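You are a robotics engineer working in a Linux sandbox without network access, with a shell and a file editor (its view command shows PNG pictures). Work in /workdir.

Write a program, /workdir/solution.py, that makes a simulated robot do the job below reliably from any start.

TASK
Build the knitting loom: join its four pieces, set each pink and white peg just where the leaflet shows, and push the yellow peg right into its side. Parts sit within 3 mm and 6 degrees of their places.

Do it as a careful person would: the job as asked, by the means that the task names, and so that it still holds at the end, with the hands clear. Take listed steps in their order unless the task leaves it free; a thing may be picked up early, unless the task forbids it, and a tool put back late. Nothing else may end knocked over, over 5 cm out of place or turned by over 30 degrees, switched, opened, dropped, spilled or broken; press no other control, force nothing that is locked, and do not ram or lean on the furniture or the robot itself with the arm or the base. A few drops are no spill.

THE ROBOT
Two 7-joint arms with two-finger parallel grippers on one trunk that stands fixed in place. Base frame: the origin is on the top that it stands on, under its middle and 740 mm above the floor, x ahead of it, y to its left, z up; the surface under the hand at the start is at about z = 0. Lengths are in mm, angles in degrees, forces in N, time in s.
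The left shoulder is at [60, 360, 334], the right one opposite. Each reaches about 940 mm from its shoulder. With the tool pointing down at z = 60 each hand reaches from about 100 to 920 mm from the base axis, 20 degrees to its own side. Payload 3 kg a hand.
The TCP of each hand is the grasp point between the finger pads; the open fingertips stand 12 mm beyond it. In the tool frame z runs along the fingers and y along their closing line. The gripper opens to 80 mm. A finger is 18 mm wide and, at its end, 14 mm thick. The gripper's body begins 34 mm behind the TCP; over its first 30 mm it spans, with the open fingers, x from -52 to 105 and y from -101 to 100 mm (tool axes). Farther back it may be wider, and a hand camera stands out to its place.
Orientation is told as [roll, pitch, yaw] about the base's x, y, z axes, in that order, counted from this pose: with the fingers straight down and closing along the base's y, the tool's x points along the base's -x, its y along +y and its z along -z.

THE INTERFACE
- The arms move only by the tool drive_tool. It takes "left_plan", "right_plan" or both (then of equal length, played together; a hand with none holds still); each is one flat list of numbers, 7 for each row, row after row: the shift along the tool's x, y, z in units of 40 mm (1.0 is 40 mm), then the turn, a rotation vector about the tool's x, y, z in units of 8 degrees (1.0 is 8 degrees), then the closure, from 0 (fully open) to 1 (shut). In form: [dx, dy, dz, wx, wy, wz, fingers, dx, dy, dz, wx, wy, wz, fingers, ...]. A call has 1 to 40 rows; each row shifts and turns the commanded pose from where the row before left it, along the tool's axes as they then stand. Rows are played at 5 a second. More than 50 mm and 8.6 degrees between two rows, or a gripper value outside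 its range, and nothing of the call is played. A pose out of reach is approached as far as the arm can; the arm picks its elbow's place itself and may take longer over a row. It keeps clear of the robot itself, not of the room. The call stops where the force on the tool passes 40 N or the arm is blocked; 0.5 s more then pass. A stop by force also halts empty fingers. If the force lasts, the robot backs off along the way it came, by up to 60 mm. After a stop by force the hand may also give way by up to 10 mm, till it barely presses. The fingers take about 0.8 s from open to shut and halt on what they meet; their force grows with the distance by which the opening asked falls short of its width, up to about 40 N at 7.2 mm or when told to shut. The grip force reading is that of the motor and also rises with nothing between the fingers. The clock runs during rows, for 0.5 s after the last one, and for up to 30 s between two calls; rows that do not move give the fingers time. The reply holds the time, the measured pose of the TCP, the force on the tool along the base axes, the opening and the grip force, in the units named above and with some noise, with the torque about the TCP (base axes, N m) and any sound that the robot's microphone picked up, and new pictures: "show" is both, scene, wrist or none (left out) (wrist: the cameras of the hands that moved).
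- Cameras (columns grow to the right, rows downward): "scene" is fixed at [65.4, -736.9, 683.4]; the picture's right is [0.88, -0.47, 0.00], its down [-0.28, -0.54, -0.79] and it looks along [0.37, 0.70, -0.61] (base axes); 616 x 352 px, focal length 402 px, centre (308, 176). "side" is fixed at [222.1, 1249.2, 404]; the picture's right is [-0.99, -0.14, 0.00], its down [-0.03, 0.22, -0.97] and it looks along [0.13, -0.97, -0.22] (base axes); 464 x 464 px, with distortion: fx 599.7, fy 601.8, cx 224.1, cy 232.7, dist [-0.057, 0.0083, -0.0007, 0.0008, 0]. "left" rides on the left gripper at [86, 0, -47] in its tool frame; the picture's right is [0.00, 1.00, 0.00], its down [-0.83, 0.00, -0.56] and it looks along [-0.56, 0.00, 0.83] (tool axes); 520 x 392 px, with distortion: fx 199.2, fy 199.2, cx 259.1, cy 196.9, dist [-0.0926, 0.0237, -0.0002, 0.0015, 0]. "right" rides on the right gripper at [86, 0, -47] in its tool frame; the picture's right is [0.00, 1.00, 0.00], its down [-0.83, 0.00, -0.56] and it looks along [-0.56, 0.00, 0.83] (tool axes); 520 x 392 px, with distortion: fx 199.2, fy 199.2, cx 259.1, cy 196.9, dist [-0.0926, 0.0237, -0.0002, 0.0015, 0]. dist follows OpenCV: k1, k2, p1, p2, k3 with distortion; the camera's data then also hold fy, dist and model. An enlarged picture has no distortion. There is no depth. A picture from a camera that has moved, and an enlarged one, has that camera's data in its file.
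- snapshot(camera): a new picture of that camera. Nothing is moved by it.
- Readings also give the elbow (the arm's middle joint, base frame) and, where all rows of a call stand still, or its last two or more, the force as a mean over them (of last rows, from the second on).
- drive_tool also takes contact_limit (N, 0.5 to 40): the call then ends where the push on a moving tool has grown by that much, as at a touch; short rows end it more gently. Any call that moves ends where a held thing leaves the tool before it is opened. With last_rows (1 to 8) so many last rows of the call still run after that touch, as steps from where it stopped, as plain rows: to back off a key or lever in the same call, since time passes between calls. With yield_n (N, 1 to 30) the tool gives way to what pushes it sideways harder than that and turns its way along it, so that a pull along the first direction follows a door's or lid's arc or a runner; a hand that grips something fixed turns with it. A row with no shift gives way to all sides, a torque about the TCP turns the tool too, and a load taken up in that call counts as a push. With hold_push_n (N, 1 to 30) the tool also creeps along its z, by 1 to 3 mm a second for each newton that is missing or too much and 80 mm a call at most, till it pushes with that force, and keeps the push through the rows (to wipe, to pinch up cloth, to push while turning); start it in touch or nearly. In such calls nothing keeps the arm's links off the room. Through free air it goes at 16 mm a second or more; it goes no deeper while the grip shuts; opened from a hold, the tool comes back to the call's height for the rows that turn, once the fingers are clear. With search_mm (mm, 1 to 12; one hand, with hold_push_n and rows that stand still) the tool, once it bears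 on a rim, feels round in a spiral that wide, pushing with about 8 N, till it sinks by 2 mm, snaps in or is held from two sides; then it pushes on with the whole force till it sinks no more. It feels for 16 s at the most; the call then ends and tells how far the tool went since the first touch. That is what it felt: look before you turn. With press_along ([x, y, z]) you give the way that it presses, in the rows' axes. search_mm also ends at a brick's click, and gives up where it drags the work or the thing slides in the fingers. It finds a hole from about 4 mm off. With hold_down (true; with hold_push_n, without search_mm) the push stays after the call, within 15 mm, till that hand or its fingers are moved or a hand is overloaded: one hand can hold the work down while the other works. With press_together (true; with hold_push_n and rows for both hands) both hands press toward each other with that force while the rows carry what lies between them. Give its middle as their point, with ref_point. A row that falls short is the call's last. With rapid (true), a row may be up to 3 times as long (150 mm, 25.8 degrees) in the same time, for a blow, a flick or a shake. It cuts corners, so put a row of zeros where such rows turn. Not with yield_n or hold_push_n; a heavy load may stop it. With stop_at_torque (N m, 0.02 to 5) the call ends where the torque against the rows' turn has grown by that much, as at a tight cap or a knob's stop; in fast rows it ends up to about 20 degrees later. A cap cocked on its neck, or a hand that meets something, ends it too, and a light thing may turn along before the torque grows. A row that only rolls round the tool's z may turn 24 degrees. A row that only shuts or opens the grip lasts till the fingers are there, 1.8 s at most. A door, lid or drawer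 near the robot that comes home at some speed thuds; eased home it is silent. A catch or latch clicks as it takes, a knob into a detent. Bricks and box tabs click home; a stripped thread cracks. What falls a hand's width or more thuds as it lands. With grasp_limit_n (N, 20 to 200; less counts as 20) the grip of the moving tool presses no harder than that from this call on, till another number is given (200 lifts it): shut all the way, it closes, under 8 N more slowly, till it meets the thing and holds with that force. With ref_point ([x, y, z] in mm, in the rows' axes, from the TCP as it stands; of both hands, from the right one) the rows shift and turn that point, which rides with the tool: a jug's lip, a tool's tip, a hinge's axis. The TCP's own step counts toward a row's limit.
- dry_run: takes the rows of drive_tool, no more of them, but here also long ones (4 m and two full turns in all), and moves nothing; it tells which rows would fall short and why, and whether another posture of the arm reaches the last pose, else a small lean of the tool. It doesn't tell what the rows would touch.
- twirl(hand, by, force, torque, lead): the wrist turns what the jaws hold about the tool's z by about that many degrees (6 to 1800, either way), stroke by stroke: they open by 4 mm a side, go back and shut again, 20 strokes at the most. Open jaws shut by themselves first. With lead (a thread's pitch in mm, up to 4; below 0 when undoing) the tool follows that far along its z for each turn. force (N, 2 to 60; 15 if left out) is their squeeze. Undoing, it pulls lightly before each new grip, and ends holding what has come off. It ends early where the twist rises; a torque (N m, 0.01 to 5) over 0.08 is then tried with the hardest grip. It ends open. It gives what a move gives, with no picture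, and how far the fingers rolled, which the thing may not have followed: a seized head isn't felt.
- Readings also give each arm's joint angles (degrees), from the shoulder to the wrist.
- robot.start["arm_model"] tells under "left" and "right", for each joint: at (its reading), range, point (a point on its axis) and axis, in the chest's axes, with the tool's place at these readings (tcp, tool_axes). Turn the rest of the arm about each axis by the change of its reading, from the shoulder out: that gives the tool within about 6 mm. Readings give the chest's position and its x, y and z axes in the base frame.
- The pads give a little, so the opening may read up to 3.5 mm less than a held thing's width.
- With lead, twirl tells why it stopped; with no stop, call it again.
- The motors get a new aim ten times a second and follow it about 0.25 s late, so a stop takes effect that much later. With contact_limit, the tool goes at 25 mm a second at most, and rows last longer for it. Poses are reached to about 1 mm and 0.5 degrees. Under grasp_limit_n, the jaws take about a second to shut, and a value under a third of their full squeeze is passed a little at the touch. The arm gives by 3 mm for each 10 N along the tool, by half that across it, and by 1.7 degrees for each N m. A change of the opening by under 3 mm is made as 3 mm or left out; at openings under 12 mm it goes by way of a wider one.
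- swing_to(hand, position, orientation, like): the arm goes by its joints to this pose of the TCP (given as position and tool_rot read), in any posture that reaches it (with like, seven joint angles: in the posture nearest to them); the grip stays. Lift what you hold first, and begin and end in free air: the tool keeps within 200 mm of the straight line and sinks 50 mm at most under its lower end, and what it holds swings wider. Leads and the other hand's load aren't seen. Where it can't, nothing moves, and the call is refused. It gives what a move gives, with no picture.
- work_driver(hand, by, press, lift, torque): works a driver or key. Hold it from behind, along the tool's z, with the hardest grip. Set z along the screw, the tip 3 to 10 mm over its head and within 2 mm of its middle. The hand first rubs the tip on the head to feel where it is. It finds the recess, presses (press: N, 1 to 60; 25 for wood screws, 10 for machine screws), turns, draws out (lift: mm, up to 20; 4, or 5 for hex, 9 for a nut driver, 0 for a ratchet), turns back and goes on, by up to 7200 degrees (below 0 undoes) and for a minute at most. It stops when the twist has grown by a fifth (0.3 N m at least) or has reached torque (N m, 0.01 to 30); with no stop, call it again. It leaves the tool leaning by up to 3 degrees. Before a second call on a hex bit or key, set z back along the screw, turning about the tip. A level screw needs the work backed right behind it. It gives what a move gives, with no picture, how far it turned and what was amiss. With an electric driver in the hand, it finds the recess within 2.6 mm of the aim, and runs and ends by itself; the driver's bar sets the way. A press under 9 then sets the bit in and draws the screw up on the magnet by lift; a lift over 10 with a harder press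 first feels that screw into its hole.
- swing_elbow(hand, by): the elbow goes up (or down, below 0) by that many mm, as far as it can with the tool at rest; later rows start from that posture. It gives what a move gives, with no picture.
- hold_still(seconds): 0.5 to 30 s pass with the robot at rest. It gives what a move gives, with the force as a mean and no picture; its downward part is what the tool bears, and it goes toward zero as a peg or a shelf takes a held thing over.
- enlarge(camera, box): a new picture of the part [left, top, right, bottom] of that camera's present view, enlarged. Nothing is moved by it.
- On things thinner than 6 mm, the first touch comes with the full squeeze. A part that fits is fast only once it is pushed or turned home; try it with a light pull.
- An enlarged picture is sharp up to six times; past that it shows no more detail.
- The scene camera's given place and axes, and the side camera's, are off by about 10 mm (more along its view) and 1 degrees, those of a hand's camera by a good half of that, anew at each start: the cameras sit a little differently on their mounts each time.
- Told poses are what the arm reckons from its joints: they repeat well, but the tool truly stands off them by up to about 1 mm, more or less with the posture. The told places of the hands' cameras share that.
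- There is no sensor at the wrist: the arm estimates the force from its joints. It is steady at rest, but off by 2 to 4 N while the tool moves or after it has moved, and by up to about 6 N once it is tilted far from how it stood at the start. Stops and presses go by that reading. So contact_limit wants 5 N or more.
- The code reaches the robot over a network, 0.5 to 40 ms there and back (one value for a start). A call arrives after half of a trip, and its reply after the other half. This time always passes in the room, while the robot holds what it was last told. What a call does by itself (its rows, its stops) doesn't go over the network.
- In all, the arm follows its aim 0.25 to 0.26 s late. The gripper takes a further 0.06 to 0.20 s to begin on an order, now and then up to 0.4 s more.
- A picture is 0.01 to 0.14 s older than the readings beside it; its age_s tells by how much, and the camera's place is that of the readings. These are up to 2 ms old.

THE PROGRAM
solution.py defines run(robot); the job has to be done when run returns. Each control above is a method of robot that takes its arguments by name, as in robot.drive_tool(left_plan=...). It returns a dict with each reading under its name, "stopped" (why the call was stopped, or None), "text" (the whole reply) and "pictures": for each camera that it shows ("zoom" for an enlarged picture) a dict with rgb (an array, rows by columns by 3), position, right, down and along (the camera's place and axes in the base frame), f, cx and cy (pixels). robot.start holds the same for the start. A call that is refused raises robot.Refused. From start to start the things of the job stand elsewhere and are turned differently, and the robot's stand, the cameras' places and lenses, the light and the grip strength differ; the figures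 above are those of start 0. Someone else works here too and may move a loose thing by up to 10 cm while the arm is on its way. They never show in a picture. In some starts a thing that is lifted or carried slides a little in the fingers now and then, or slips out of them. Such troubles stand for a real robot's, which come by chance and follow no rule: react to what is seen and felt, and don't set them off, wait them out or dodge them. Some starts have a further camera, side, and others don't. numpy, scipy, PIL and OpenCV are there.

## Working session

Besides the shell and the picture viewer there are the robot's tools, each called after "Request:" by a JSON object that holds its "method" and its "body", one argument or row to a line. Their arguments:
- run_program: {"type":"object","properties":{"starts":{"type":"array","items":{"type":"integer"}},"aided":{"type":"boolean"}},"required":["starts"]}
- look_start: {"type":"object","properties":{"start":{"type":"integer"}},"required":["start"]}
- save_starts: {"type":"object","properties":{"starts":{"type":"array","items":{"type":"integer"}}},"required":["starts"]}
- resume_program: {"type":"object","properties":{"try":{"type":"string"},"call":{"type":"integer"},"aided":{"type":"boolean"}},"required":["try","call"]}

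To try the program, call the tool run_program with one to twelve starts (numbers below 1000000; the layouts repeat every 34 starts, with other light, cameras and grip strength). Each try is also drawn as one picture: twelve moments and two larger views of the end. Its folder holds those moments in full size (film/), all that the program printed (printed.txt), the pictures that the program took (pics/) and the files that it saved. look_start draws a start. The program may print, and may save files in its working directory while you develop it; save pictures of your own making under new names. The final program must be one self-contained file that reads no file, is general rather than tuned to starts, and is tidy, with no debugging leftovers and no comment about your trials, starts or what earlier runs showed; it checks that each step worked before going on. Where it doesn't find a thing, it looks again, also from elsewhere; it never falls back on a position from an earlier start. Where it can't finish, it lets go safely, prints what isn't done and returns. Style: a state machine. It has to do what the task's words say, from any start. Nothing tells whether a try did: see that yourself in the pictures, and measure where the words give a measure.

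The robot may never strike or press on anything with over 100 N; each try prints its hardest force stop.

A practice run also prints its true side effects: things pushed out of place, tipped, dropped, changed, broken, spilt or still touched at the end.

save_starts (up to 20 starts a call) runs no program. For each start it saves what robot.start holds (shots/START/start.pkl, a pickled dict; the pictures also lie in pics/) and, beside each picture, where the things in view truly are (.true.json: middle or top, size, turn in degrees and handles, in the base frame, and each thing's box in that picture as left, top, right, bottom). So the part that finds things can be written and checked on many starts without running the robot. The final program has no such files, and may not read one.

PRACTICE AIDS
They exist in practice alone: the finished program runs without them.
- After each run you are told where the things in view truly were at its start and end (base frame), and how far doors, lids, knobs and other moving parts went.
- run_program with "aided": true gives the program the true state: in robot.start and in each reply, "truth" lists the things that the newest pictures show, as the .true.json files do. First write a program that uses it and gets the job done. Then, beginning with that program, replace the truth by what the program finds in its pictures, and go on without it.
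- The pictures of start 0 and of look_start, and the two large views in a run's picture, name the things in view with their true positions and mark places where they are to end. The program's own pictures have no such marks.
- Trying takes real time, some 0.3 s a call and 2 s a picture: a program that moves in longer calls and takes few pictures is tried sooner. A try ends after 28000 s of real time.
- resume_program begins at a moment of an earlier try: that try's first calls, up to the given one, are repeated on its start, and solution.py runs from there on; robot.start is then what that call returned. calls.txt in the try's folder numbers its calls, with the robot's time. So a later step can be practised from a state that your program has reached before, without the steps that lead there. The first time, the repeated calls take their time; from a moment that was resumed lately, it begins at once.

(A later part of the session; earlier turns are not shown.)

```bash
cd /workdir && cat src/50_world.py src/55_loom.py src/60_planning.py
```

```text
# ---------------------------------------------------------------- keeping clear

WRIST_BOX = ((-55, 55), (-55, 55), (-300, -150))
TRUNK_BALLS = np.array([[-5, 0, z, 70] for z in range(0, 701, 35)], float)
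COLUMN_BALLS = np.array([[-85, 0, 0, 108]] + [[0, 0, z, 96] for z in range(0, 361, 40)], float)
FLOOR = np.mgrid[60:640:15, -930:660:15].reshape(2, -1).T.astype(float)


def lowest_points(pose, boxes):
    boxes = np.asarray(boxes, float)
    return carry(pose, boxes.mean(2))[:, 2] - np.ptp(boxes, axis=2) @ np.abs(pose[2, :3]) / 2


class Room:
    """The obstacles at one moment, and the questions that a plan asks about them."""
    CELL = 4.0
    CORNER = np.array([-200.0, -1200.0])

    def __init__(self, clutter, things, arms):
        self.wall, self.table = clutter.wall, clutter.outline
        self.large = np.vstack([TRUNK_BALLS] + [COLUMN_BALLS + [*arm.base, 0] for arm in arms])
        self.small = np.vstack([clutter.balls] + [thing.balls() for thing in things])
        self.tree = cKDTree(self.small[:, :3])

    def gap(self, pose, boxes, limit):
        """The least distance, up to the limit, from boxes at this pose to an obstacle."""
        boxes = np.asarray(boxes, float)
        middles, sizes = carry(pose, boxes.mean(2)), np.ptp(boxes, axis=2)
        spans = np.linalg.norm(sizes, axis=1) / 2 + limit + 8
        near = set().union(*self.tree.query_ball_point(middles, spans, return_sorted=False))
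        balls = np.vstack([self.large, self.small[list(near)]])
        to_balls = box_distance(carry(inv(pose), balls[:, :3]), boxes) - balls[:, 3:]
        to_wall = self.wall[2] - middles[:, :2] @ self.wall[:2] - sizes @ np.abs(self.wall[:2] @ pose[:2, :3]) / 2
        return min(limit, to_balls.min(), to_wall.min() - 10)

    def hand_gap(self, pose, width, limit):
        boxes = hand_boxes(width) + [WRIST_BOX]
        lowest = lowest_points(pose, boxes)
        return -1.0 if lowest[:6].min() < 0.5 or lowest[6:].min() < 6 else self.gap(pose, boxes, limit)

    def sight_gap(self, point, eye):
        """How closely the line of sight to a point passes an obstacle."""
        line = point + np.outer(np.arange(20, 90, 6), (eye - point) / norm(eye - point))
        distances, nearest = self.tree.query(line)
        return (distances - self.small[nearest, 3]).min()

    def free_space(self, places, above=-1.0):
        """For places on the table, the distance to its edge or to an obstacle that rises above a height."""
        free = np.zeros((550, 275), np.uint8)
        cv2.fillPoly(free, [np.int32((self.table - self.CORNER) / self.CELL)], 1)
        if above > 0:
            free[:, :int((self.wall[2] - self.CORNER[0]) / self.CELL)] = 1
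        balls = np.vstack([self.large, self.small])
        balls = balls[balls[:, 2] + balls[:, 3] > above]
        for column, row, radius in np.unique(np.int32(np.round(np.c_[balls[:, :2] - self.CORNER, balls[:, 3]]
                                                               / self.CELL)), axis=0).tolist():
            cv2.circle(free, (column, row), radius, 0, -1)
        cells = np.clip(np.int32(np.round((places - self.CORNER) / self.CELL)), 0, np.array(free.shape[::-1]) - 1)
        return cv2.distanceTransform(free, cv2.DIST_L2, 5)[cells[..., 1], cells[..., 0]] * self.CELL

    def route(self, arm, start, goal, width, load=None):
        """Poses that lead up, round the arm's base and down to the goal; None if there is no clear way.

        A load is a shape and its pose in the hand.  Everything passes above the height of a peg.
        """
        def hang(pose):
            lowest = lowest_points(pose, hand_boxes(width)).min()
            return pose[2, 3] - (min(lowest, carry(pose @ load[1], load[0].bounds)[:, 2].min()) if load else lowest)

        def clear(pose):
            return (self.hand_gap(pose, width, 16) >= 16
                    and (load is None or self.gap(pose @ load[1], [load[0].box], 12) >= 12))

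        first, last = arm.stance(start), arm.stance(goal)
        least = max(hang(start), hang(goal))
        for height, radius in itertools.product((least + 85, least + 160, 300), (None, 420, 340)):
            high = [np.r_[stance[:2], max(stance[2], height), stance[3:]] for stance in (first, last)]
            corners = high if radius is None else [high[0], *(np.r_[s[0], radius, s[2:]] for s in high), high[1]]
            way = [arm.pose_at(corners[0])]
            for a, b in zip(corners, corners[1:]):
                span = np.abs(b - a) * [math.radians(max(a[1], b[1])) / 110, 1 / 110, 1 / 110, 1 / 24, 1 / 24, 1 / 24]
                count = math.ceil(max(span.max(), abs(b[0] - a[0] + b[3] - a[3]) / 24, 1e-3))
                way += [arm.pose_at(stance) for stance in np.linspace(a, b, count + 1)[1:]]
            if all(arm.spare_reach(pose) > -3 for pose in way[1:]) and all(clear(pose) for pose in way[1:-1]):
                return [way[0], None, *way[1:], None, goal]
        return None
# ---------------------------------------------------------------- the loom

# The loom's frame is in its middle, on the table, with the purple bar at -y and its side hole facing -y.
# As on the leaflet, the pegs alternate all the way round, with a white one in the middle of the purple bar.
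PIECES = {"purple bar": frame(y=-50), "right bend": frame(57.5), "left bend": frame(-57.5, yaw=180),
          "teal bar": frame(y=50)}
BENDS = {"right bend": -1, "left bend": 1}
HOLES = ([("purple bar", k) for k in range(3)] + [("right bend", k) for k in range(4)]
         + [("teal bar", k) for k in (2, 1, 0)] + [("left bend", k) for k in range(4)])
PEG_SEATS = {f"{('pink', 'white')[number % 2]} peg {number // 2 + 1}": hole for number, hole in enumerate(HOLES)}
YELLOW = "yellow peg"
KINDS = {"purple bar": (BAR, "purple"), "right bend": (BEND, "teal"), "left bend": (BEND, "teal"),
         "teal bar": (BAR, "teal"), **{seat: (PEG, seat.split()[0]) for seat in [*PEG_SEATS, YELLOW]}}
STEPS = [["purple bar"], list(BENDS), ["teal bar"], *([seat for seat in PEG_SEATS if seat.startswith(colour)]
                                                      for colour in ("pink", "white")), [YELLOW]]
SEATED = 2.5
NEARLY_SEATED = 9.0


def open_socket(bend, seat):
    """The middle of the socket of a seated bend that takes the teal bar."""
    return carry(bend.pose, [5, -50 * BENDS[seat], 0])


@dataclass
class Berth:
    """A place for a thing.  The thing goes in along its own -z, by `depth`, at the mouths given in its frame."""
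    seat: str
    hosts: list
    offset: np.ndarray
    depth: float = 0.0
    mouths: tuple = ((0, 0, 0),)

    @property
    def pose(self):
        if len(self.hosts) == 2:
            right, left = map(open_socket, self.hosts, BENDS)
            span = right - left
            slope = math.degrees(math.asin(span[2] / norm(span)))
            return frame(*(right + left) / 2, heading(span), -slope) @ self.offset
        return self.hosts[0].pose @ self.offset if self.hosts else self.offset

    def turned(self, turn):
        return replace(self, offset=self.offset @ turn)


class Loom:
    """The site and the things that sit in their seats so far."""

    def __init__(self, site=None):
        self.site = site
        self.parts = {}

    @property
    def pieces(self):
        return [self.parts[seat] for seat in PIECES if seat in self.parts]

    def berth(self, seat):
        """The berth of a seat, or None while the pieces that form it are missing."""
        if seat == "purple bar":
            return Berth(seat, [], self.site @ PIECES[seat])
        needs = list(BENDS) if seat == "teal bar" else [PEG_SEATS[seat][0] if seat in PEG_SEATS else "purple bar"]
        if any(piece not in self.parts for piece in needs):
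            return None
        hosts = [self.parts[piece] for piece in needs]
        if seat == "teal bar":
            return Berth(seat, hosts, np.eye(4), HEIGHT, ((62, 0, 0), (-62, 0, 0)))
        if seat in BENDS:
            return Berth(seat, hosts, inv(PIECES["purple bar"]) @ PIECES[seat], HEIGHT, ((5, 50 * BENDS[seat], 0),))
        if seat == YELLOW:
            return Berth(seat, hosts, SIDE_HOLE @ frame(z=-PEG_TIP), PEG_TIP)
        return Berth(seat, hosts, hosts[0].shape.peg_seats[PEG_SEATS[seat][1]], PEG_TIP)

    def misfit(self, seat, thing):
        """How far, in mm, a thing is from its seat."""
        berth = self.berth(seat)
        if thing.shape is PEG:
            return max(norm(carry(thing.pose, [0, 0, z]) - carry(berth.pose, [0, 0, z])) for z in (PEG_TIP, 35))
        return min(np.linalg.norm(thing.bounds - carry(berth.pose @ turn, thing.shape.bounds), axis=1).max()
                   for turn in symmetries(thing))

    def engaged(self, berth, thing):
        """Whether a thing has entered a berth, however far."""
        return bool(berth.hosts) and self.misfit(berth.seat, thing) < NEARLY_SEATED

    def open_seats(self, thing):
        return [seat for seat, kind in KINDS.items() if kind == (thing.shape, thing.colour) and seat not in self.parts]

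    def take(self, seat, thing):
        """Records a thing as seated; the teal bar's frame is turned to agree with the loom's."""
        if seat == "teal bar" and thing.pose[:3, 0] @ self.berth(seat).pose[:3, 0] < 0:
            thing.pose = thing.pose @ frame(yaw=180)
        self.parts[seat] = thing

    def settle(self):
        """Lets the site and the seated pegs follow the pieces."""
        if self.parts:
            self.site = levelled(self.parts["purple bar"].pose) @ inv(PIECES["purple bar"])
        for seat in set(self.parts) - set(PIECES):
            self.parts[seat].pose = self.berth(seat).pose

    @classmethod
    def recognised(cls, things, purple):
        """The loom formed by a purple bar and whatever else sits at or near its seat."""
        loom = cls()
        loom.parts["purple bar"] = purple
        for seat in list(KINDS)[1:]:
            for thing in of_kind(things, *KINDS[seat]) if loom.berth(seat) else []:
                if seat not in loom.parts and loom.misfit(seat, thing) < NEARLY_SEATED:
                    loom.take(seat, thing)
        loom.settle()
        return loom

    @classmethod
    def finished(cls, site):
        """How the loom would stand at a site."""
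        loom = cls(site)
        for seat, kind in KINDS.items():
            loom.parts[seat] = Thing(*kind, loom.berth(seat).pose)
        return loom


def symmetries(thing):
    """The turns that leave a thing looking the same."""
    if thing.shape is PEG and thing.upright:
        return [frame(yaw=yaw) for yaw in range(0, 360, 15)]
    return [frame(), frame(yaw=180)] if (thing.shape, thing.colour) == (BAR, "teal") else [frame()]
# ---------------------------------------------------------------- planning

@dataclass(eq=False)
class Grasp:
    """The tool's pose in a thing's frame; `joints` are the dovetail seats that its camera sees well."""
    pose: np.ndarray
    opening: float
    cost: float
    joints: tuple = ()


def tip_depth(lean):
    """How far the lowest edge of a leaning fingertip is below the TCP."""
    return 12 * math.cos(math.radians(lean)) + 9 * abs(math.sin(math.radians(lean)))


LEANS = {0: 0.0, 15: 1.2, -15: 2.0, 30: 2.5, 42: 4.5}
BAR_GRASPS = [Grasp(tool_frame(x, 0, 2.5 + tip_depth(lean), yaw, lean), 46, cost + abs(x) / 25,
                    ("teal bar",) * (lean in (0, 15) and x * math.cos(math.radians(yaw)) <= 0))
              for lean, cost in LEANS.items() for x in (0, -19, 19) for yaw in (0, 180)]
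BEND_GRASPS = [Grasp(frame(yaw=side * along) @ tool_frame(49.5, 0, 2.5 + tip_depth(lean), -side * 90, lean), 46,
                     cost + abs(along - 30) / 60, (seat,) * (lean in (0, 15) and along >= 15))
               for lean, cost in LEANS.items() for seat, side in BENDS.items() for along in range(-45, 61, 15)]
UPRIGHT_GRASPS = [Grasp(tool_frame(0, 0, 34, 0, lean), 24, cost) for lean, cost in LEANS.items()]
LYING_GRASPS = [Grasp(inv(lying_pose(frame())) @ tool_frame(x, 0, 1.5 + tip_depth(lean), yaw, lean), 22, cost)
                for lean, cost in {0: 0.0, 15: 0.3, -15: 0.6, 30: 0.6, 45: 1.0}.items()
                for x in (0, 10 if lean == 45 else 5) for yaw in (0, 180)]
CRADLE_GRASPS = [Grasp(frame(z=28, pitch=-90) @ tool_frame(0, 0, 6.9, yaw), 26, 0.0) for yaw in (0, 180)]


def grasps_for(thing):
    if thing.shape is not PEG:
        return BAR_GRASPS if thing.shape is BAR else BEND_GRASPS
    if thing.upright:
        return UPRIGHT_GRASPS
    return CRADLE_GRASPS if thing.colour == "yellow" else LYING_GRASPS


def suits(grasp, berth):
    """Whether a thing can be put into a berth with this grasp."""
    if berth.depth == HEIGHT:
        return berth.seat in grasp.joints
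    return (berth.pose @ grasp.pose)[2, 2] < -0.67


@dataclass(eq=False)
class Task:
    """A thing goes from its origin, which is its pose turned by one of its symmetries, into a berth."""
    thing: Thing
    origin: np.ndarray
    berth: Berth
    arm: Arm
    grasp: Grasp
    cost: float

    @property
    def pick(self):
        return self.origin @ self.grasp.pose

    @property
    def over_pick(self):
        return raised(self.pick, 72)

    @property
    def slanted(self):
        """Whether the camera will be too low at the berth to see the top of the loom well."""
        return (self.berth.pose @ self.grasp.pose)[2, 0] < -0.4

    def over_berth(self, held):
        """The tool's pose from which the berth is looked at first."""
        tool = self.berth.pose @ frame(z=self.berth.depth + 9) @ inv(held)
        return raised(tool, 40 if self.berth.seat == YELLOW or self.slanted else 0)


def rate(room, arm, tool, opening, sight):
    """The cost of having the hand at a pose, where it has to see a point; infinite if it can't be there."""
    spare = min(arm.spare_reach(tool), arm.spare_reach(raised(tool, max(0.0, 125 - tool[2, 3]))))
    gap = room.hand_gap(tool, opening, 14) if spare > 0 else 0
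    if gap < 1.2:
        return math.inf
    return (5 * ramp(gap, 8, 1) ** 2 + 0.5 * ramp(gap, 14, 4) + 2 * ramp(spare, 25, 0)
            + abs(arm.stance(tool)[3] + 30 * arm.side) / 400
            + ramp(room.sight_gap(sight, carry(raised(tool, 25), MOUNT[:3, 3])), 8, 1))


def cheapest(costs, room, pose):
    """Of some arms and grasps, each with a cost, the best for a thing at this pose: the whole cost and the pair."""
    best = math.inf, None
    for (arm, grasp), own in sorted(costs.items(), key=lambda item: item[1]):
        if own < best[0] - 0.7:
            total = own + rate(room, arm, pose @ grasp.pose, grasp.opening, raised(pose, 22)[:3, 3])
            best = (total, (arm, grasp)) if total < best[0] else best
    return best


def resting_pose(thing, place):
    """The pose of a thing that rests on the table, the same way up as now, with its middle at a place."""
    if thing.shape is PEG:
        return place if thing.upright else lying_pose(place)
    return place @ frame(*-thing.shape.middle[:2])


class Planner:
    """Chooses arms, grasps and places for the things as they stand now."""

    def __init__(self, arms, clutter, things):
        self.arms = arms
        self.clutter = clutter
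        self.things = things

    def room(self, without=(), extra=()):
        """The room without some things; the yellow peg's cradle leaves space for the fingers."""
        cradled = any(thing.colour == "yellow" for thing in without)
        things = [thing for thing in self.things if thing not in without and not (cradled and thing.shape is CRADLE)]
        return Room(self.clutter, things + list(extra), self.arms)

    def holds(self, thing, room=None):
        """For each arm and grasp that can take the thing: the cost, and the thing's pose turned to suit it."""
        room = room or self.room([thing])
        poses = [thing.pose @ turn for turn in symmetries(thing)] if thing.shape is PEG else [thing.pose]
        holds = {}
        for arm, grasp in itertools.product(self.arms, grasps_for(thing)):
            costs = [rate(room, arm, pose @ grasp.pose, grasp.opening, raised(pose, 22)[:3, 3]) for pose in poses]
            if min(costs) < math.inf:
                holds[arm, grasp] = grasp.cost + min(costs), poses[np.argmin(costs)]
        return holds

    @staticmethod
    def settings(room, arm, grasp, berth):
        """The ways to put a thing into a berth with an arm and a grasp, as (cost, turned berth), the best first."""
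        if not suits(grasp, berth):
            return []
        model = Thing(*KINDS.get(berth.seat, (PEG if berth.depth else BEND, "")), berth.pose)
        mouth = raised(berth.pose, 16)[:3, 3]
        ways = [(rate(room, arm, way.pose @ grasp.pose, grasp.opening, mouth), way)
                for way in map(berth.turned, symmetries(model))]
        return sorted((way for way in ways if way[0] < math.inf), key=lambda way: way[0])

    def tasks(self, things, berths):
        """Ways to bring one of the things straight into one of the berths: two for each arm and grasp."""
        room, ways = self.room(things if len(things) == 1 else ()), {}
        for thing in things:
            for hold, (cost, origin) in self.holds(thing).items():
                if hold not in ways:
                    ways[hold] = sorted((way for berth in berths for way in self.settings(room, *hold, berth)[:2]),
                                        key=lambda way: way[0])
                yield from (Task(thing, origin, way, *hold, cost + more) for more, way in ways[hold][:2])

    def detours(self, thing, berths, model):
        """Ways to lay a thing on a free spot, clear of the finished loom, from where it can go on to a berth."""
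        room = self.room([thing], model.pieces)
        holds = self.holds(thing)
        first = {hold: cost for hold, (cost, _) in holds.items()}
        later = self.room([thing] + [other for other in self.things if {thing.shape, other.shape} <= {BAR, BEND}])
        second = {}
        for arm, grasp, berth in itertools.product(self.arms, grasps_for(thing), berths):
            for cost, _ in self.settings(later, arm, grasp, berth)[:1]:
                second[arm, grasp] = min(grasp.cost + cost, second.get((arm, grasp), math.inf))
        if not first or not second:
            return []
        space = np.minimum(room.free_space(FLOOR), room.free_space(FLOOR, 40) - 30)
        strain = np.max([np.min([np.abs(np.linalg.norm(FLOOR - arm.base[:2], axis=1) - 500)
                                 for arm in {arm for arm, _ in leg}], axis=0) for leg in (first, second)], axis=0)
        needed = 40 if thing.shape is PEG else 55
        costs = (3 * ramp(space, needed + 60, needed) + 3 * ramp(strain, 120, 300)
                 + np.linalg.norm(FLOOR - thing.place[:2], axis=1) / 600)
        costs[(space < needed) | (strain > 290)] = math.inf
        tasks = []
        while costs.min() < math.inf and len(tasks) < 12:
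            spot, cost = FLOOR[costs.argmin()], costs.min()
            costs[np.linalg.norm(FLOOR - spot, axis=1) < 50] = math.inf
            for yaw in range(0, 360, 30):
                pose = resting_pose(thing, frame(*spot, 0, yaw))
                if room.gap(pose, [thing.shape.box], 15) >= 15 and not in_the_way(replace(thing, pose=pose), model):
                    onward = cheapest(second, room, pose)[0]
                    there, hold = cheapest(first, room, pose)
                    if there + onward < math.inf:
                        tasks.append(Task(thing, holds[hold][1], Berth("", [], pose), *hold, cost + there + onward))
        return sorted(tasks, key=lambda task: task.cost)

    def sites(self):
        """Places for the loom that are roomy and in reach, each with a rough cost."""
        model = Loom.finished(frame())
        rim = np.vstack([piece.bounds[::3, :2] for piece in model.pieces] + [[(0, 65), (0, -65), (0, 0)]])
        rim = np.vstack([rim, [(x, y) for x in (-5, 43) for y in (-90, -125)]])
        holes = np.array([model.parts[seat].pose[:2, 3] for seat in PEG_SEATS])
        yaws = range(0, 360, 15)
        spots = FLOOR[(np.abs(FLOOR[:, 1]) < 560) & (FLOOR[:, 0] > 130)]
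        rims, holes = (np.array([spots[:, None] + points @ frame(yaw=yaw)[:2, :2].T for yaw in yaws])
                       for points in (rim, holes))
        pieces = [thing for thing in self.things if thing.shape in (BAR, BEND)]
        room = self.room(pieces)
        low, middle, high = (room.free_space(rims, above).min(2) for above in (-1, 40, 75))
        costs = 3 * ramp(low, 70, 20) ** 2 + 2 * ramp(middle, 110, 30) ** 2 + 4 * ramp(high, 140, 50) ** 2
        costs[(low < 20) | (high < 50)] = math.inf
        for piece in pieces:
            if piece.colour == "teal":
                costs += 1.5 * (cKDTree(piece.balls()[:, :2]).query(rims[:, :, :-4], distance_upper_bound=50)[0].min(2)
                                < SITE_MARGIN + 5)
        radii = {arm: np.linalg.norm(holes - arm.base[:2], axis=3) for arm in self.arms}
        strain = {arm: 8 * ramp(radii[arm].max(2), 745, 785) + 4 * ramp(radii[arm].min(2), 320, 200)
                  for arm in self.arms}
        for arms in {frozenset(arm for arm, _ in self.holds(peg, self.room(pieces + [peg])))
                     for peg in self.things if peg.shape is PEG}:
            costs += np.min([strain[arm] for arm in arms], axis=0) if arms else 0
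        for yaw, row in zip(yaws, costs):
            for _ in range(3):
                if row.min() < costs.min() + 6:
                    yield row.min(), frame(*spots[row.argmin()], 0, yaw)
                    row = np.where(np.linalg.norm(spots - spots[row.argmin()], axis=1) < 45, math.inf, row)

    def choose_site(self):
        """The site at which all the seats can be served with the least trouble."""
        parts = [thing for thing in self.things if thing.shape in (BAR, BEND) or thing.colour == "yellow"]
        holds = {thing: self.holds(thing) for thing in parts}
        bare = self.room([thing for thing in parts if thing.shape is not PEG])
        best = math.inf, None
        for cost, site in sorted(self.sites(), key=lambda item: item[0]):
            if cost >= best[0] - 2:
                break
            loom = Loom.finished(site)
            full = self.room([thing for thing in self.things if thing.shape not in (RACK, CRADLE)],
                             [loom.parts[seat] for seat in PEG_SEATS])
            costs = {}
            for thing, seat in itertools.product(parts, [*PIECES, YELLOW]):
                if (thing.shape, thing.colour) == KINDS[seat]:
                    free = thing.colour == "teal" and in_the_way(thing, loom)
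                    detour = 0 if free else 5 if seat == YELLOW else 1.5
                    costs[thing, seat] = min(
                        [grasp.cost + way[0] + min(detour, holds[thing].get((arm, grasp), [math.inf])[0])
                         for arm in self.arms for grasp in grasps_for(thing)
                         for way in self.settings(full if seat == YELLOW else bare, arm, grasp, loom.berth(seat))[:1]],
                        default=math.inf)
            bends = of_kind(parts, BEND, "teal")
            cost += sum(value for (_, seat), value in costs.items() if seat not in BENDS)
            cost += min(sum(costs[pair] for pair in zip(bends, seats)) for seats in itertools.permutations(BENDS))
            best = (cost, site) if cost < best[0] else best
        return best[1]


SITE_MARGIN = 32.0


def in_the_way(thing, loom):
    """Whether a loose thing lies where the pieces of this finished loom and the fingers that lay them will be."""
    ring = np.vstack([piece.balls()[:, :2] for piece in loom.pieces])
    return cKDTree(ring).query(thing.balls()[:, :2])[0].min() < (SITE_MARGIN / 2 if thing.shape is PEG else SITE_MARGIN)


def vantages(room, arms, point, bearing):
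    """Arms and tool poses, the best first, that show a point slantwise from about this bearing."""
    found = []
    for arm, aside, turn, lean, away in itertools.product(arms, (0, -20, 20, -38, 38), (0, -30, 30, -60, 60),
                                                          (0, 20), (165, 120)):
        eye = point + carry(frame(yaw=bearing + aside), [away, 0, 185])
        tool = tool_frame(*eye, bearing + aside + 180 + turn, lean) @ frame(*-MOUNT[:3, 3])
        x, y, depth = carry(inv(tool @ MOUNT), point)
        if (abs(x) < 0.8 * depth and -0.65 * depth < y < 0.2 * depth and arm.spare_reach(tool) > 10
                and room.hand_gap(tool, OPEN, 25) >= 25 and room.sight_gap(point, eye) > 5):
            found.append((2 * abs(aside) + abs(turn) + lean - away / 2, arm, tool))
    return sorted(found, key=lambda item: item[0])
```

```bash
cd /workdir && sed -n 1,280p src/70_job.py
```

```text
# ---------------------------------------------------------------- the job

class State(Enum):
    SURVEY = auto()
    CHOOSE = auto()
    FIND_SIDE_HOLE = auto()
    PLAN_SITE = auto()
    FETCH = auto()
    CARRY = auto()
    AIM = auto()
    LAY = auto()
    ENTER = auto()
    SEAT = auto()
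    RELEASE = auto()
    CHECK = auto()
    INSPECT = auto()
    RECOVER = auto()
    PARK = auto()
    END = auto()


SURVEY_BEARINGS = {"right": (-80, -45, -10, 25, 60), "left": (-45, -10, 25, 60)}
MOST_SETBACKS = 6
MOST_TASKS = 60
TOUCH = 10.0
HOVER = 2.5
BITE = 8.5
SEARCH = ((0, 0), (0, 0), (0.9, 0), (-0.9, 0), (0, 0.9), (0, -0.9), (1.8, 0), (-1.8, 0))
IN_HAND = (1.5, 0.7, 0.7, 0.7, 1.5, 0.7)
SLIPPED = (5, 1, 5, 1.5, 10, 1.5)


class Job:
    """The state machine.  Each state has a method of its name, which returns the next state or raises Trouble."""

    def __init__(self, robot):
        self.rig = Rig(robot)
        self.things = []
        self.clutter = None
        self.loom = Loom()
        self.side_hole_sought = False
        self.task = None
        self.gripped = None
        self.held = None
        self.misses = 0
        self.surveys = 0
        self.tasks_begun = 0
        self.most_seated = 0
        self.setbacks = 0
        self.failures = Counter()

    def run(self):
        state = State.SURVEY
        while state is not State.END:
            try:
                state = getattr(self, state.name.lower())()
            except Trouble as trouble:
                print(f"{state.name}: {trouble}")
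                self.setbacks += 1
                state = State.RECOVER if self.setbacks < MOST_SETBACKS + 3 else State.END
        missing = [seat for seat in KINDS if seat not in self.loom.parts]
        print("Not done: " + ", ".join(missing) if missing else "The loom is built.")

    # -------- finding out

    def survey(self):
        """Maps the table with both cameras and works out how far the loom has got."""
        views = self.sweep((0, 12, -12)[self.surveys % 3])
        plan = Plan(views, WORK_AREA)
        if self.clutter is None:
            calibrate_on_fingers(views)
            calibrate_on_things(views, find_flats(plan))
        things = find_flats(plan, self.things)
        for colour in ("pink", "white", "yellow"):
            things += find_pegs(plan, colour, things)
        things += ([cradle_under(peg) for peg in of_kind(things, PEG, "yellow") if on_cradle(peg)]
                   or of_kind(self.things, CRADLE, "wood"))
        self.recognise(things)
        self.things, self.clutter = things, Clutter(views, things)
        self.surveys += 1
        unseen = [kind for kind, count in STOCK.items() if len(of_kind(things, *kind)) < count]
        return State.SURVEY if unseen and self.surveys % 3 else State.CHOOSE

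    def sweep(self, shift):
        """Pictures of the whole table, taken at bearings that are shifted by so much."""
        self.clear_away(*self.rig.arms)
        views = []
        for arm in self.rig.arms:
            arm.grip(OPEN)
            for bearing in SURVEY_BEARINGS[arm.name]:
                arm.perch(bearing + shift)
                views += arm.tiles()
            arm.perch(arm.PARKING)
        return views

    def recognise(self, things):
        """Carries what is known about the purple bar and the loom over to newly found things."""
        before, now = (of_kind(found, BAR, "purple") for found in (self.things, things))
        if before and now and before[0].pose[:3, 0] @ now[0].pose[:3, 0] < 0:
            now[0].pose = now[0].pose @ frame(yaw=180)
        stayed = before and now and np.abs(before[0].bounds - now[0].bounds).max() < 20
        loom = Loom.recognised(things, now[0]) if now else Loom()
        self.loom = loom if len(loom.parts) > 1 or (stayed and self.loom.parts) else Loom()
        self.side_hole_sought &= bool(stayed or self.loom.parts)

    def find_side_hole(self):
        """Looks at a long side of the purple bar, and turns the bar's frame if the hole is on the other."""
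        bar = self.some(self.things, BAR, "purple")[0]
        room = self.planner.room()
        choices = []
        for turn in (frame(), frame(yaw=180)):
            hole = bar.pose @ turn @ SIDE_HOLE
            choices += [(cost + 60 * bool(arm.parked), arm, tool, turn)
                        for cost, arm, tool in vantages(room, self.rig.arms, hole[:3, 3], heading(hole[:3, 2]))[:4]]
        for _, arm, tool, turn in sorted(choices, key=lambda choice: choice[0]):
            if self.can_travel(arm, tool):
                self.travel(arm, tool)
                view = arm.look(bar.bounds)
                self.refit(bar, view, 6)
                if side_hole_contrast(view, bar.pose @ turn) < 0.08:
                    turn = turn @ frame(yaw=180)
                bar.pose = bar.pose @ turn
                if turn[0, 0] < 0:
                    self.loom = Loom()
                break
        self.side_hole_sought = True
        return State.CHOOSE

    # -------- deciding

    @property
    def planner(self):
        return Planner(self.rig.arms, self.clutter, self.things)

    @staticmethod
    def some(things, shape, colour):
        found = of_kind(things, shape, colour)
        if not found:
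            raise Trouble(f"no {Thing(shape, colour, frame()).name} is to be seen")
        return found

    def plan_site(self):
        self.loom.site = self.planner.choose_site()
        if self.loom.site is None:
            raise Trouble("there is no room for the loom")
        return State.CHOOSE

    def choose(self):
        """Picks the next task in the leaflet's order."""
        self.task = None
        open_seats = [[seat for seat in step if seat not in self.loom.parts] for step in STEPS]
        seats = next((seats for seats in open_seats if seats), None)
        if seats is None:
            return State.INSPECT
        if self.tasks_begun >= MOST_TASKS:
            return State.PARK
        if not self.side_hole_sought:
            return State.FIND_SIDE_HOLE
        if self.loom.site is None:
            return State.PLAN_SITE
        self.task = next(filter(self.can_do, self.options(seats)), None)
        if self.task is None:
            raise Trouble(f"found no way to set the {seats[0]}")
        self.tasks_begun += 1
        return State.FETCH

    def options(self, seats):
        """Tasks, the best first, that clear the site, or else bring a thing to one of these seats or nearer to it."""
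        planner, model = self.planner, Loom.finished(self.loom.site)
        loose = [thing for thing in self.things
                 if thing.shape in (BAR, BEND, PEG) and thing not in self.loom.parts.values()]
        due = self.some(loose, *KINDS[seats[0]])
        berths = [self.loom.berth(seat) for seat in seats]
        for thing, berth in itertools.product(due, berths):
            if self.loom.engaged(berth, thing):
                yield from sorted(planner.tasks([thing], [berth]), key=self.reluctance)
                return
        blockers = [thing for thing in loose if seats[0] in PIECES and due != [thing] and in_the_way(thing, model)]
        tasks = [] if blockers else list(planner.tasks(due, berths))
        for thing in blockers:
            tasks += planner.detours(thing, [model.berth(seat) for seat in self.loom.open_seats(thing)], model)
        awkward = [] if blockers else [thing for thing in due
                                       if all(self.reluctance(task) > 7 for task in tasks if task.thing is thing)]
        for group in (awkward, [] if blockers else [thing for thing in due if thing not in awkward]):
            for thing in group:
                tasks += planner.detours(thing, berths, model)
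            yield from sorted(tasks, key=self.reluctance)[:40]
            tasks = []

    def reluctance(self, task):
        """A task's cost, with what speaks for or against doing it now; pegs off the racks come first."""
        thing = task.thing
        urgency = 0 if thing.shape is not PEG or thing.pose[2, 3] > 8 else 1 if thing.upright else 6
        return (task.cost - urgency + 3 * (not task.berth.seat) + 0.5 * bool(task.arm.parked)
                + 2.5 * self.failures[task.arm, task.grasp, task.berth.seat])

    def can_do(self, task):
        """Whether there is a clear way to the thing and on to its berth, and the arm can follow it."""
        arm, held = task.arm, inv(task.grasp.pose)
        there = self.planner.room().route(arm, arm.pose, task.over_pick, task.grasp.opening)
        onward = there and self.planner.room([task.thing]).route(arm, task.pick, task.over_berth(held),
                                                                 task.grasp.opening, (task.thing.shape, held))
        if not onward:
            return False
        self.make_room(arm, task.pick, task.berth.pose)
        if arm.can_follow([*there, task.pick, *onward, task.berth.pose @ task.grasp.pose]):
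            return True
        if arm.parked:
            return False
        self.clear_away(arm)
        return self.can_do(task)

    # -------- moving a thing

    def fetch(self):
        """Goes to the thing, finds it anew from above and from close by, and grips it."""
        task, arm = self.task, self.task.arm
        arm.grip(task.grasp.opening)
        self.travel(arm, task.over_pick)
        task.thing.pose = task.origin
        task.origin = self.refit(task.thing, arm.look(task.thing.bounds), 6)
        arm.move(arm.drift @ raised(task.pick, 45))
        arm.move(arm.drift @ task.pick, step=10, contact_limit=TOUCH)
        task.origin = self.refit(task.thing, arm.look(task.thing.bounds), 3)
        if apart(arm.pose, arm.drift @ task.pick) > 0.7:
            arm.move(arm.drift @ task.pick, step=3)
        arm.grip(0)
        self.held = inv(arm.pose) @ arm.drift @ task.origin
        self.held = self.gripped = shifted(self.held, [0, -(self.held @ task.grasp.pose)[1, 3], 0])
        self.check_grip()
        return State.SEAT if self.loom.engaged(task.berth, task.thing) else State.CARRY

    def carry(self):
        task = self.task
        self.travel(task.arm, task.over_berth(self.held), task.thing)
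        self.misses = 0
        return State.AIM

    def aim(self):
        """Finds the thing in the hand and its berth in one wide picture."""
        task, arm = self.task, self.task.arm
        self.check_grip()
        view = arm.look(np.vstack([carry(arm.pose @ self.held, task.thing.shape.bounds)]
                                  + [host.bounds for host in task.berth.hosts]))
        self.locate_load(view, slipped=True)
        if not task.berth.hosts:
            return State.LAY
        self.locate(self.loom.pieces, view, 8)
        for host in task.berth.hosts:
            self.locate([host], view, 2)
        return State.ENTER

    def lay(self):
        """Lowers the thing onto the table until it is there or is felt to touch."""
        task, arm = self.task, self.task.arm
        arm.move(self.tool_for(raised(task.berth.pose, 6)), step=10, contact_limit=TOUCH)
        arm.try_move(self.tool_for(raised(task.berth.pose, -0.3)), step=1.5, contact_limit=TOUCH)
        return State.RELEASE

    def enter(self):
        """Lines the thing up with its berth and feels it in by a few mm; after a miss it aims beside the place."""
        task, arm, berth = self.task, self.task.arm, self.task.berth
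        over = task.over_berth(self.held)
        arm.move(self.tool_for(berth.pose @ frame(z=berth.depth + 9)),
                 self.tool_for(berth.pose @ frame(z=berth.depth + HOVER + 1)), step=10, contact_limit=TOUCH)
        self.push(self.line_up(frame(*SEARCH[self.misses], berth.depth + HOVER)) - berth.depth + BITE)
        height = self.measure()[2, 3]
        if height < berth.depth - BITE / 2:
            return State.SEAT
        arm.move(shifted(arm.pose, (berth.depth + 9 - height) * berth.pose[:3, 2]), arm.drift @ over, step=5)
        self.misses += 1
        if self.misses == len(SEARCH):
            raise Trouble(f"the {task.thing.name} did not go in")
        return State.AIM

    def seat(self):
        """Pushes the thing home; a bend is first turned about its joint, so that its open end will take the bar."""
        task = self.task
        for _ in range(4):
            error = self.measure()
```

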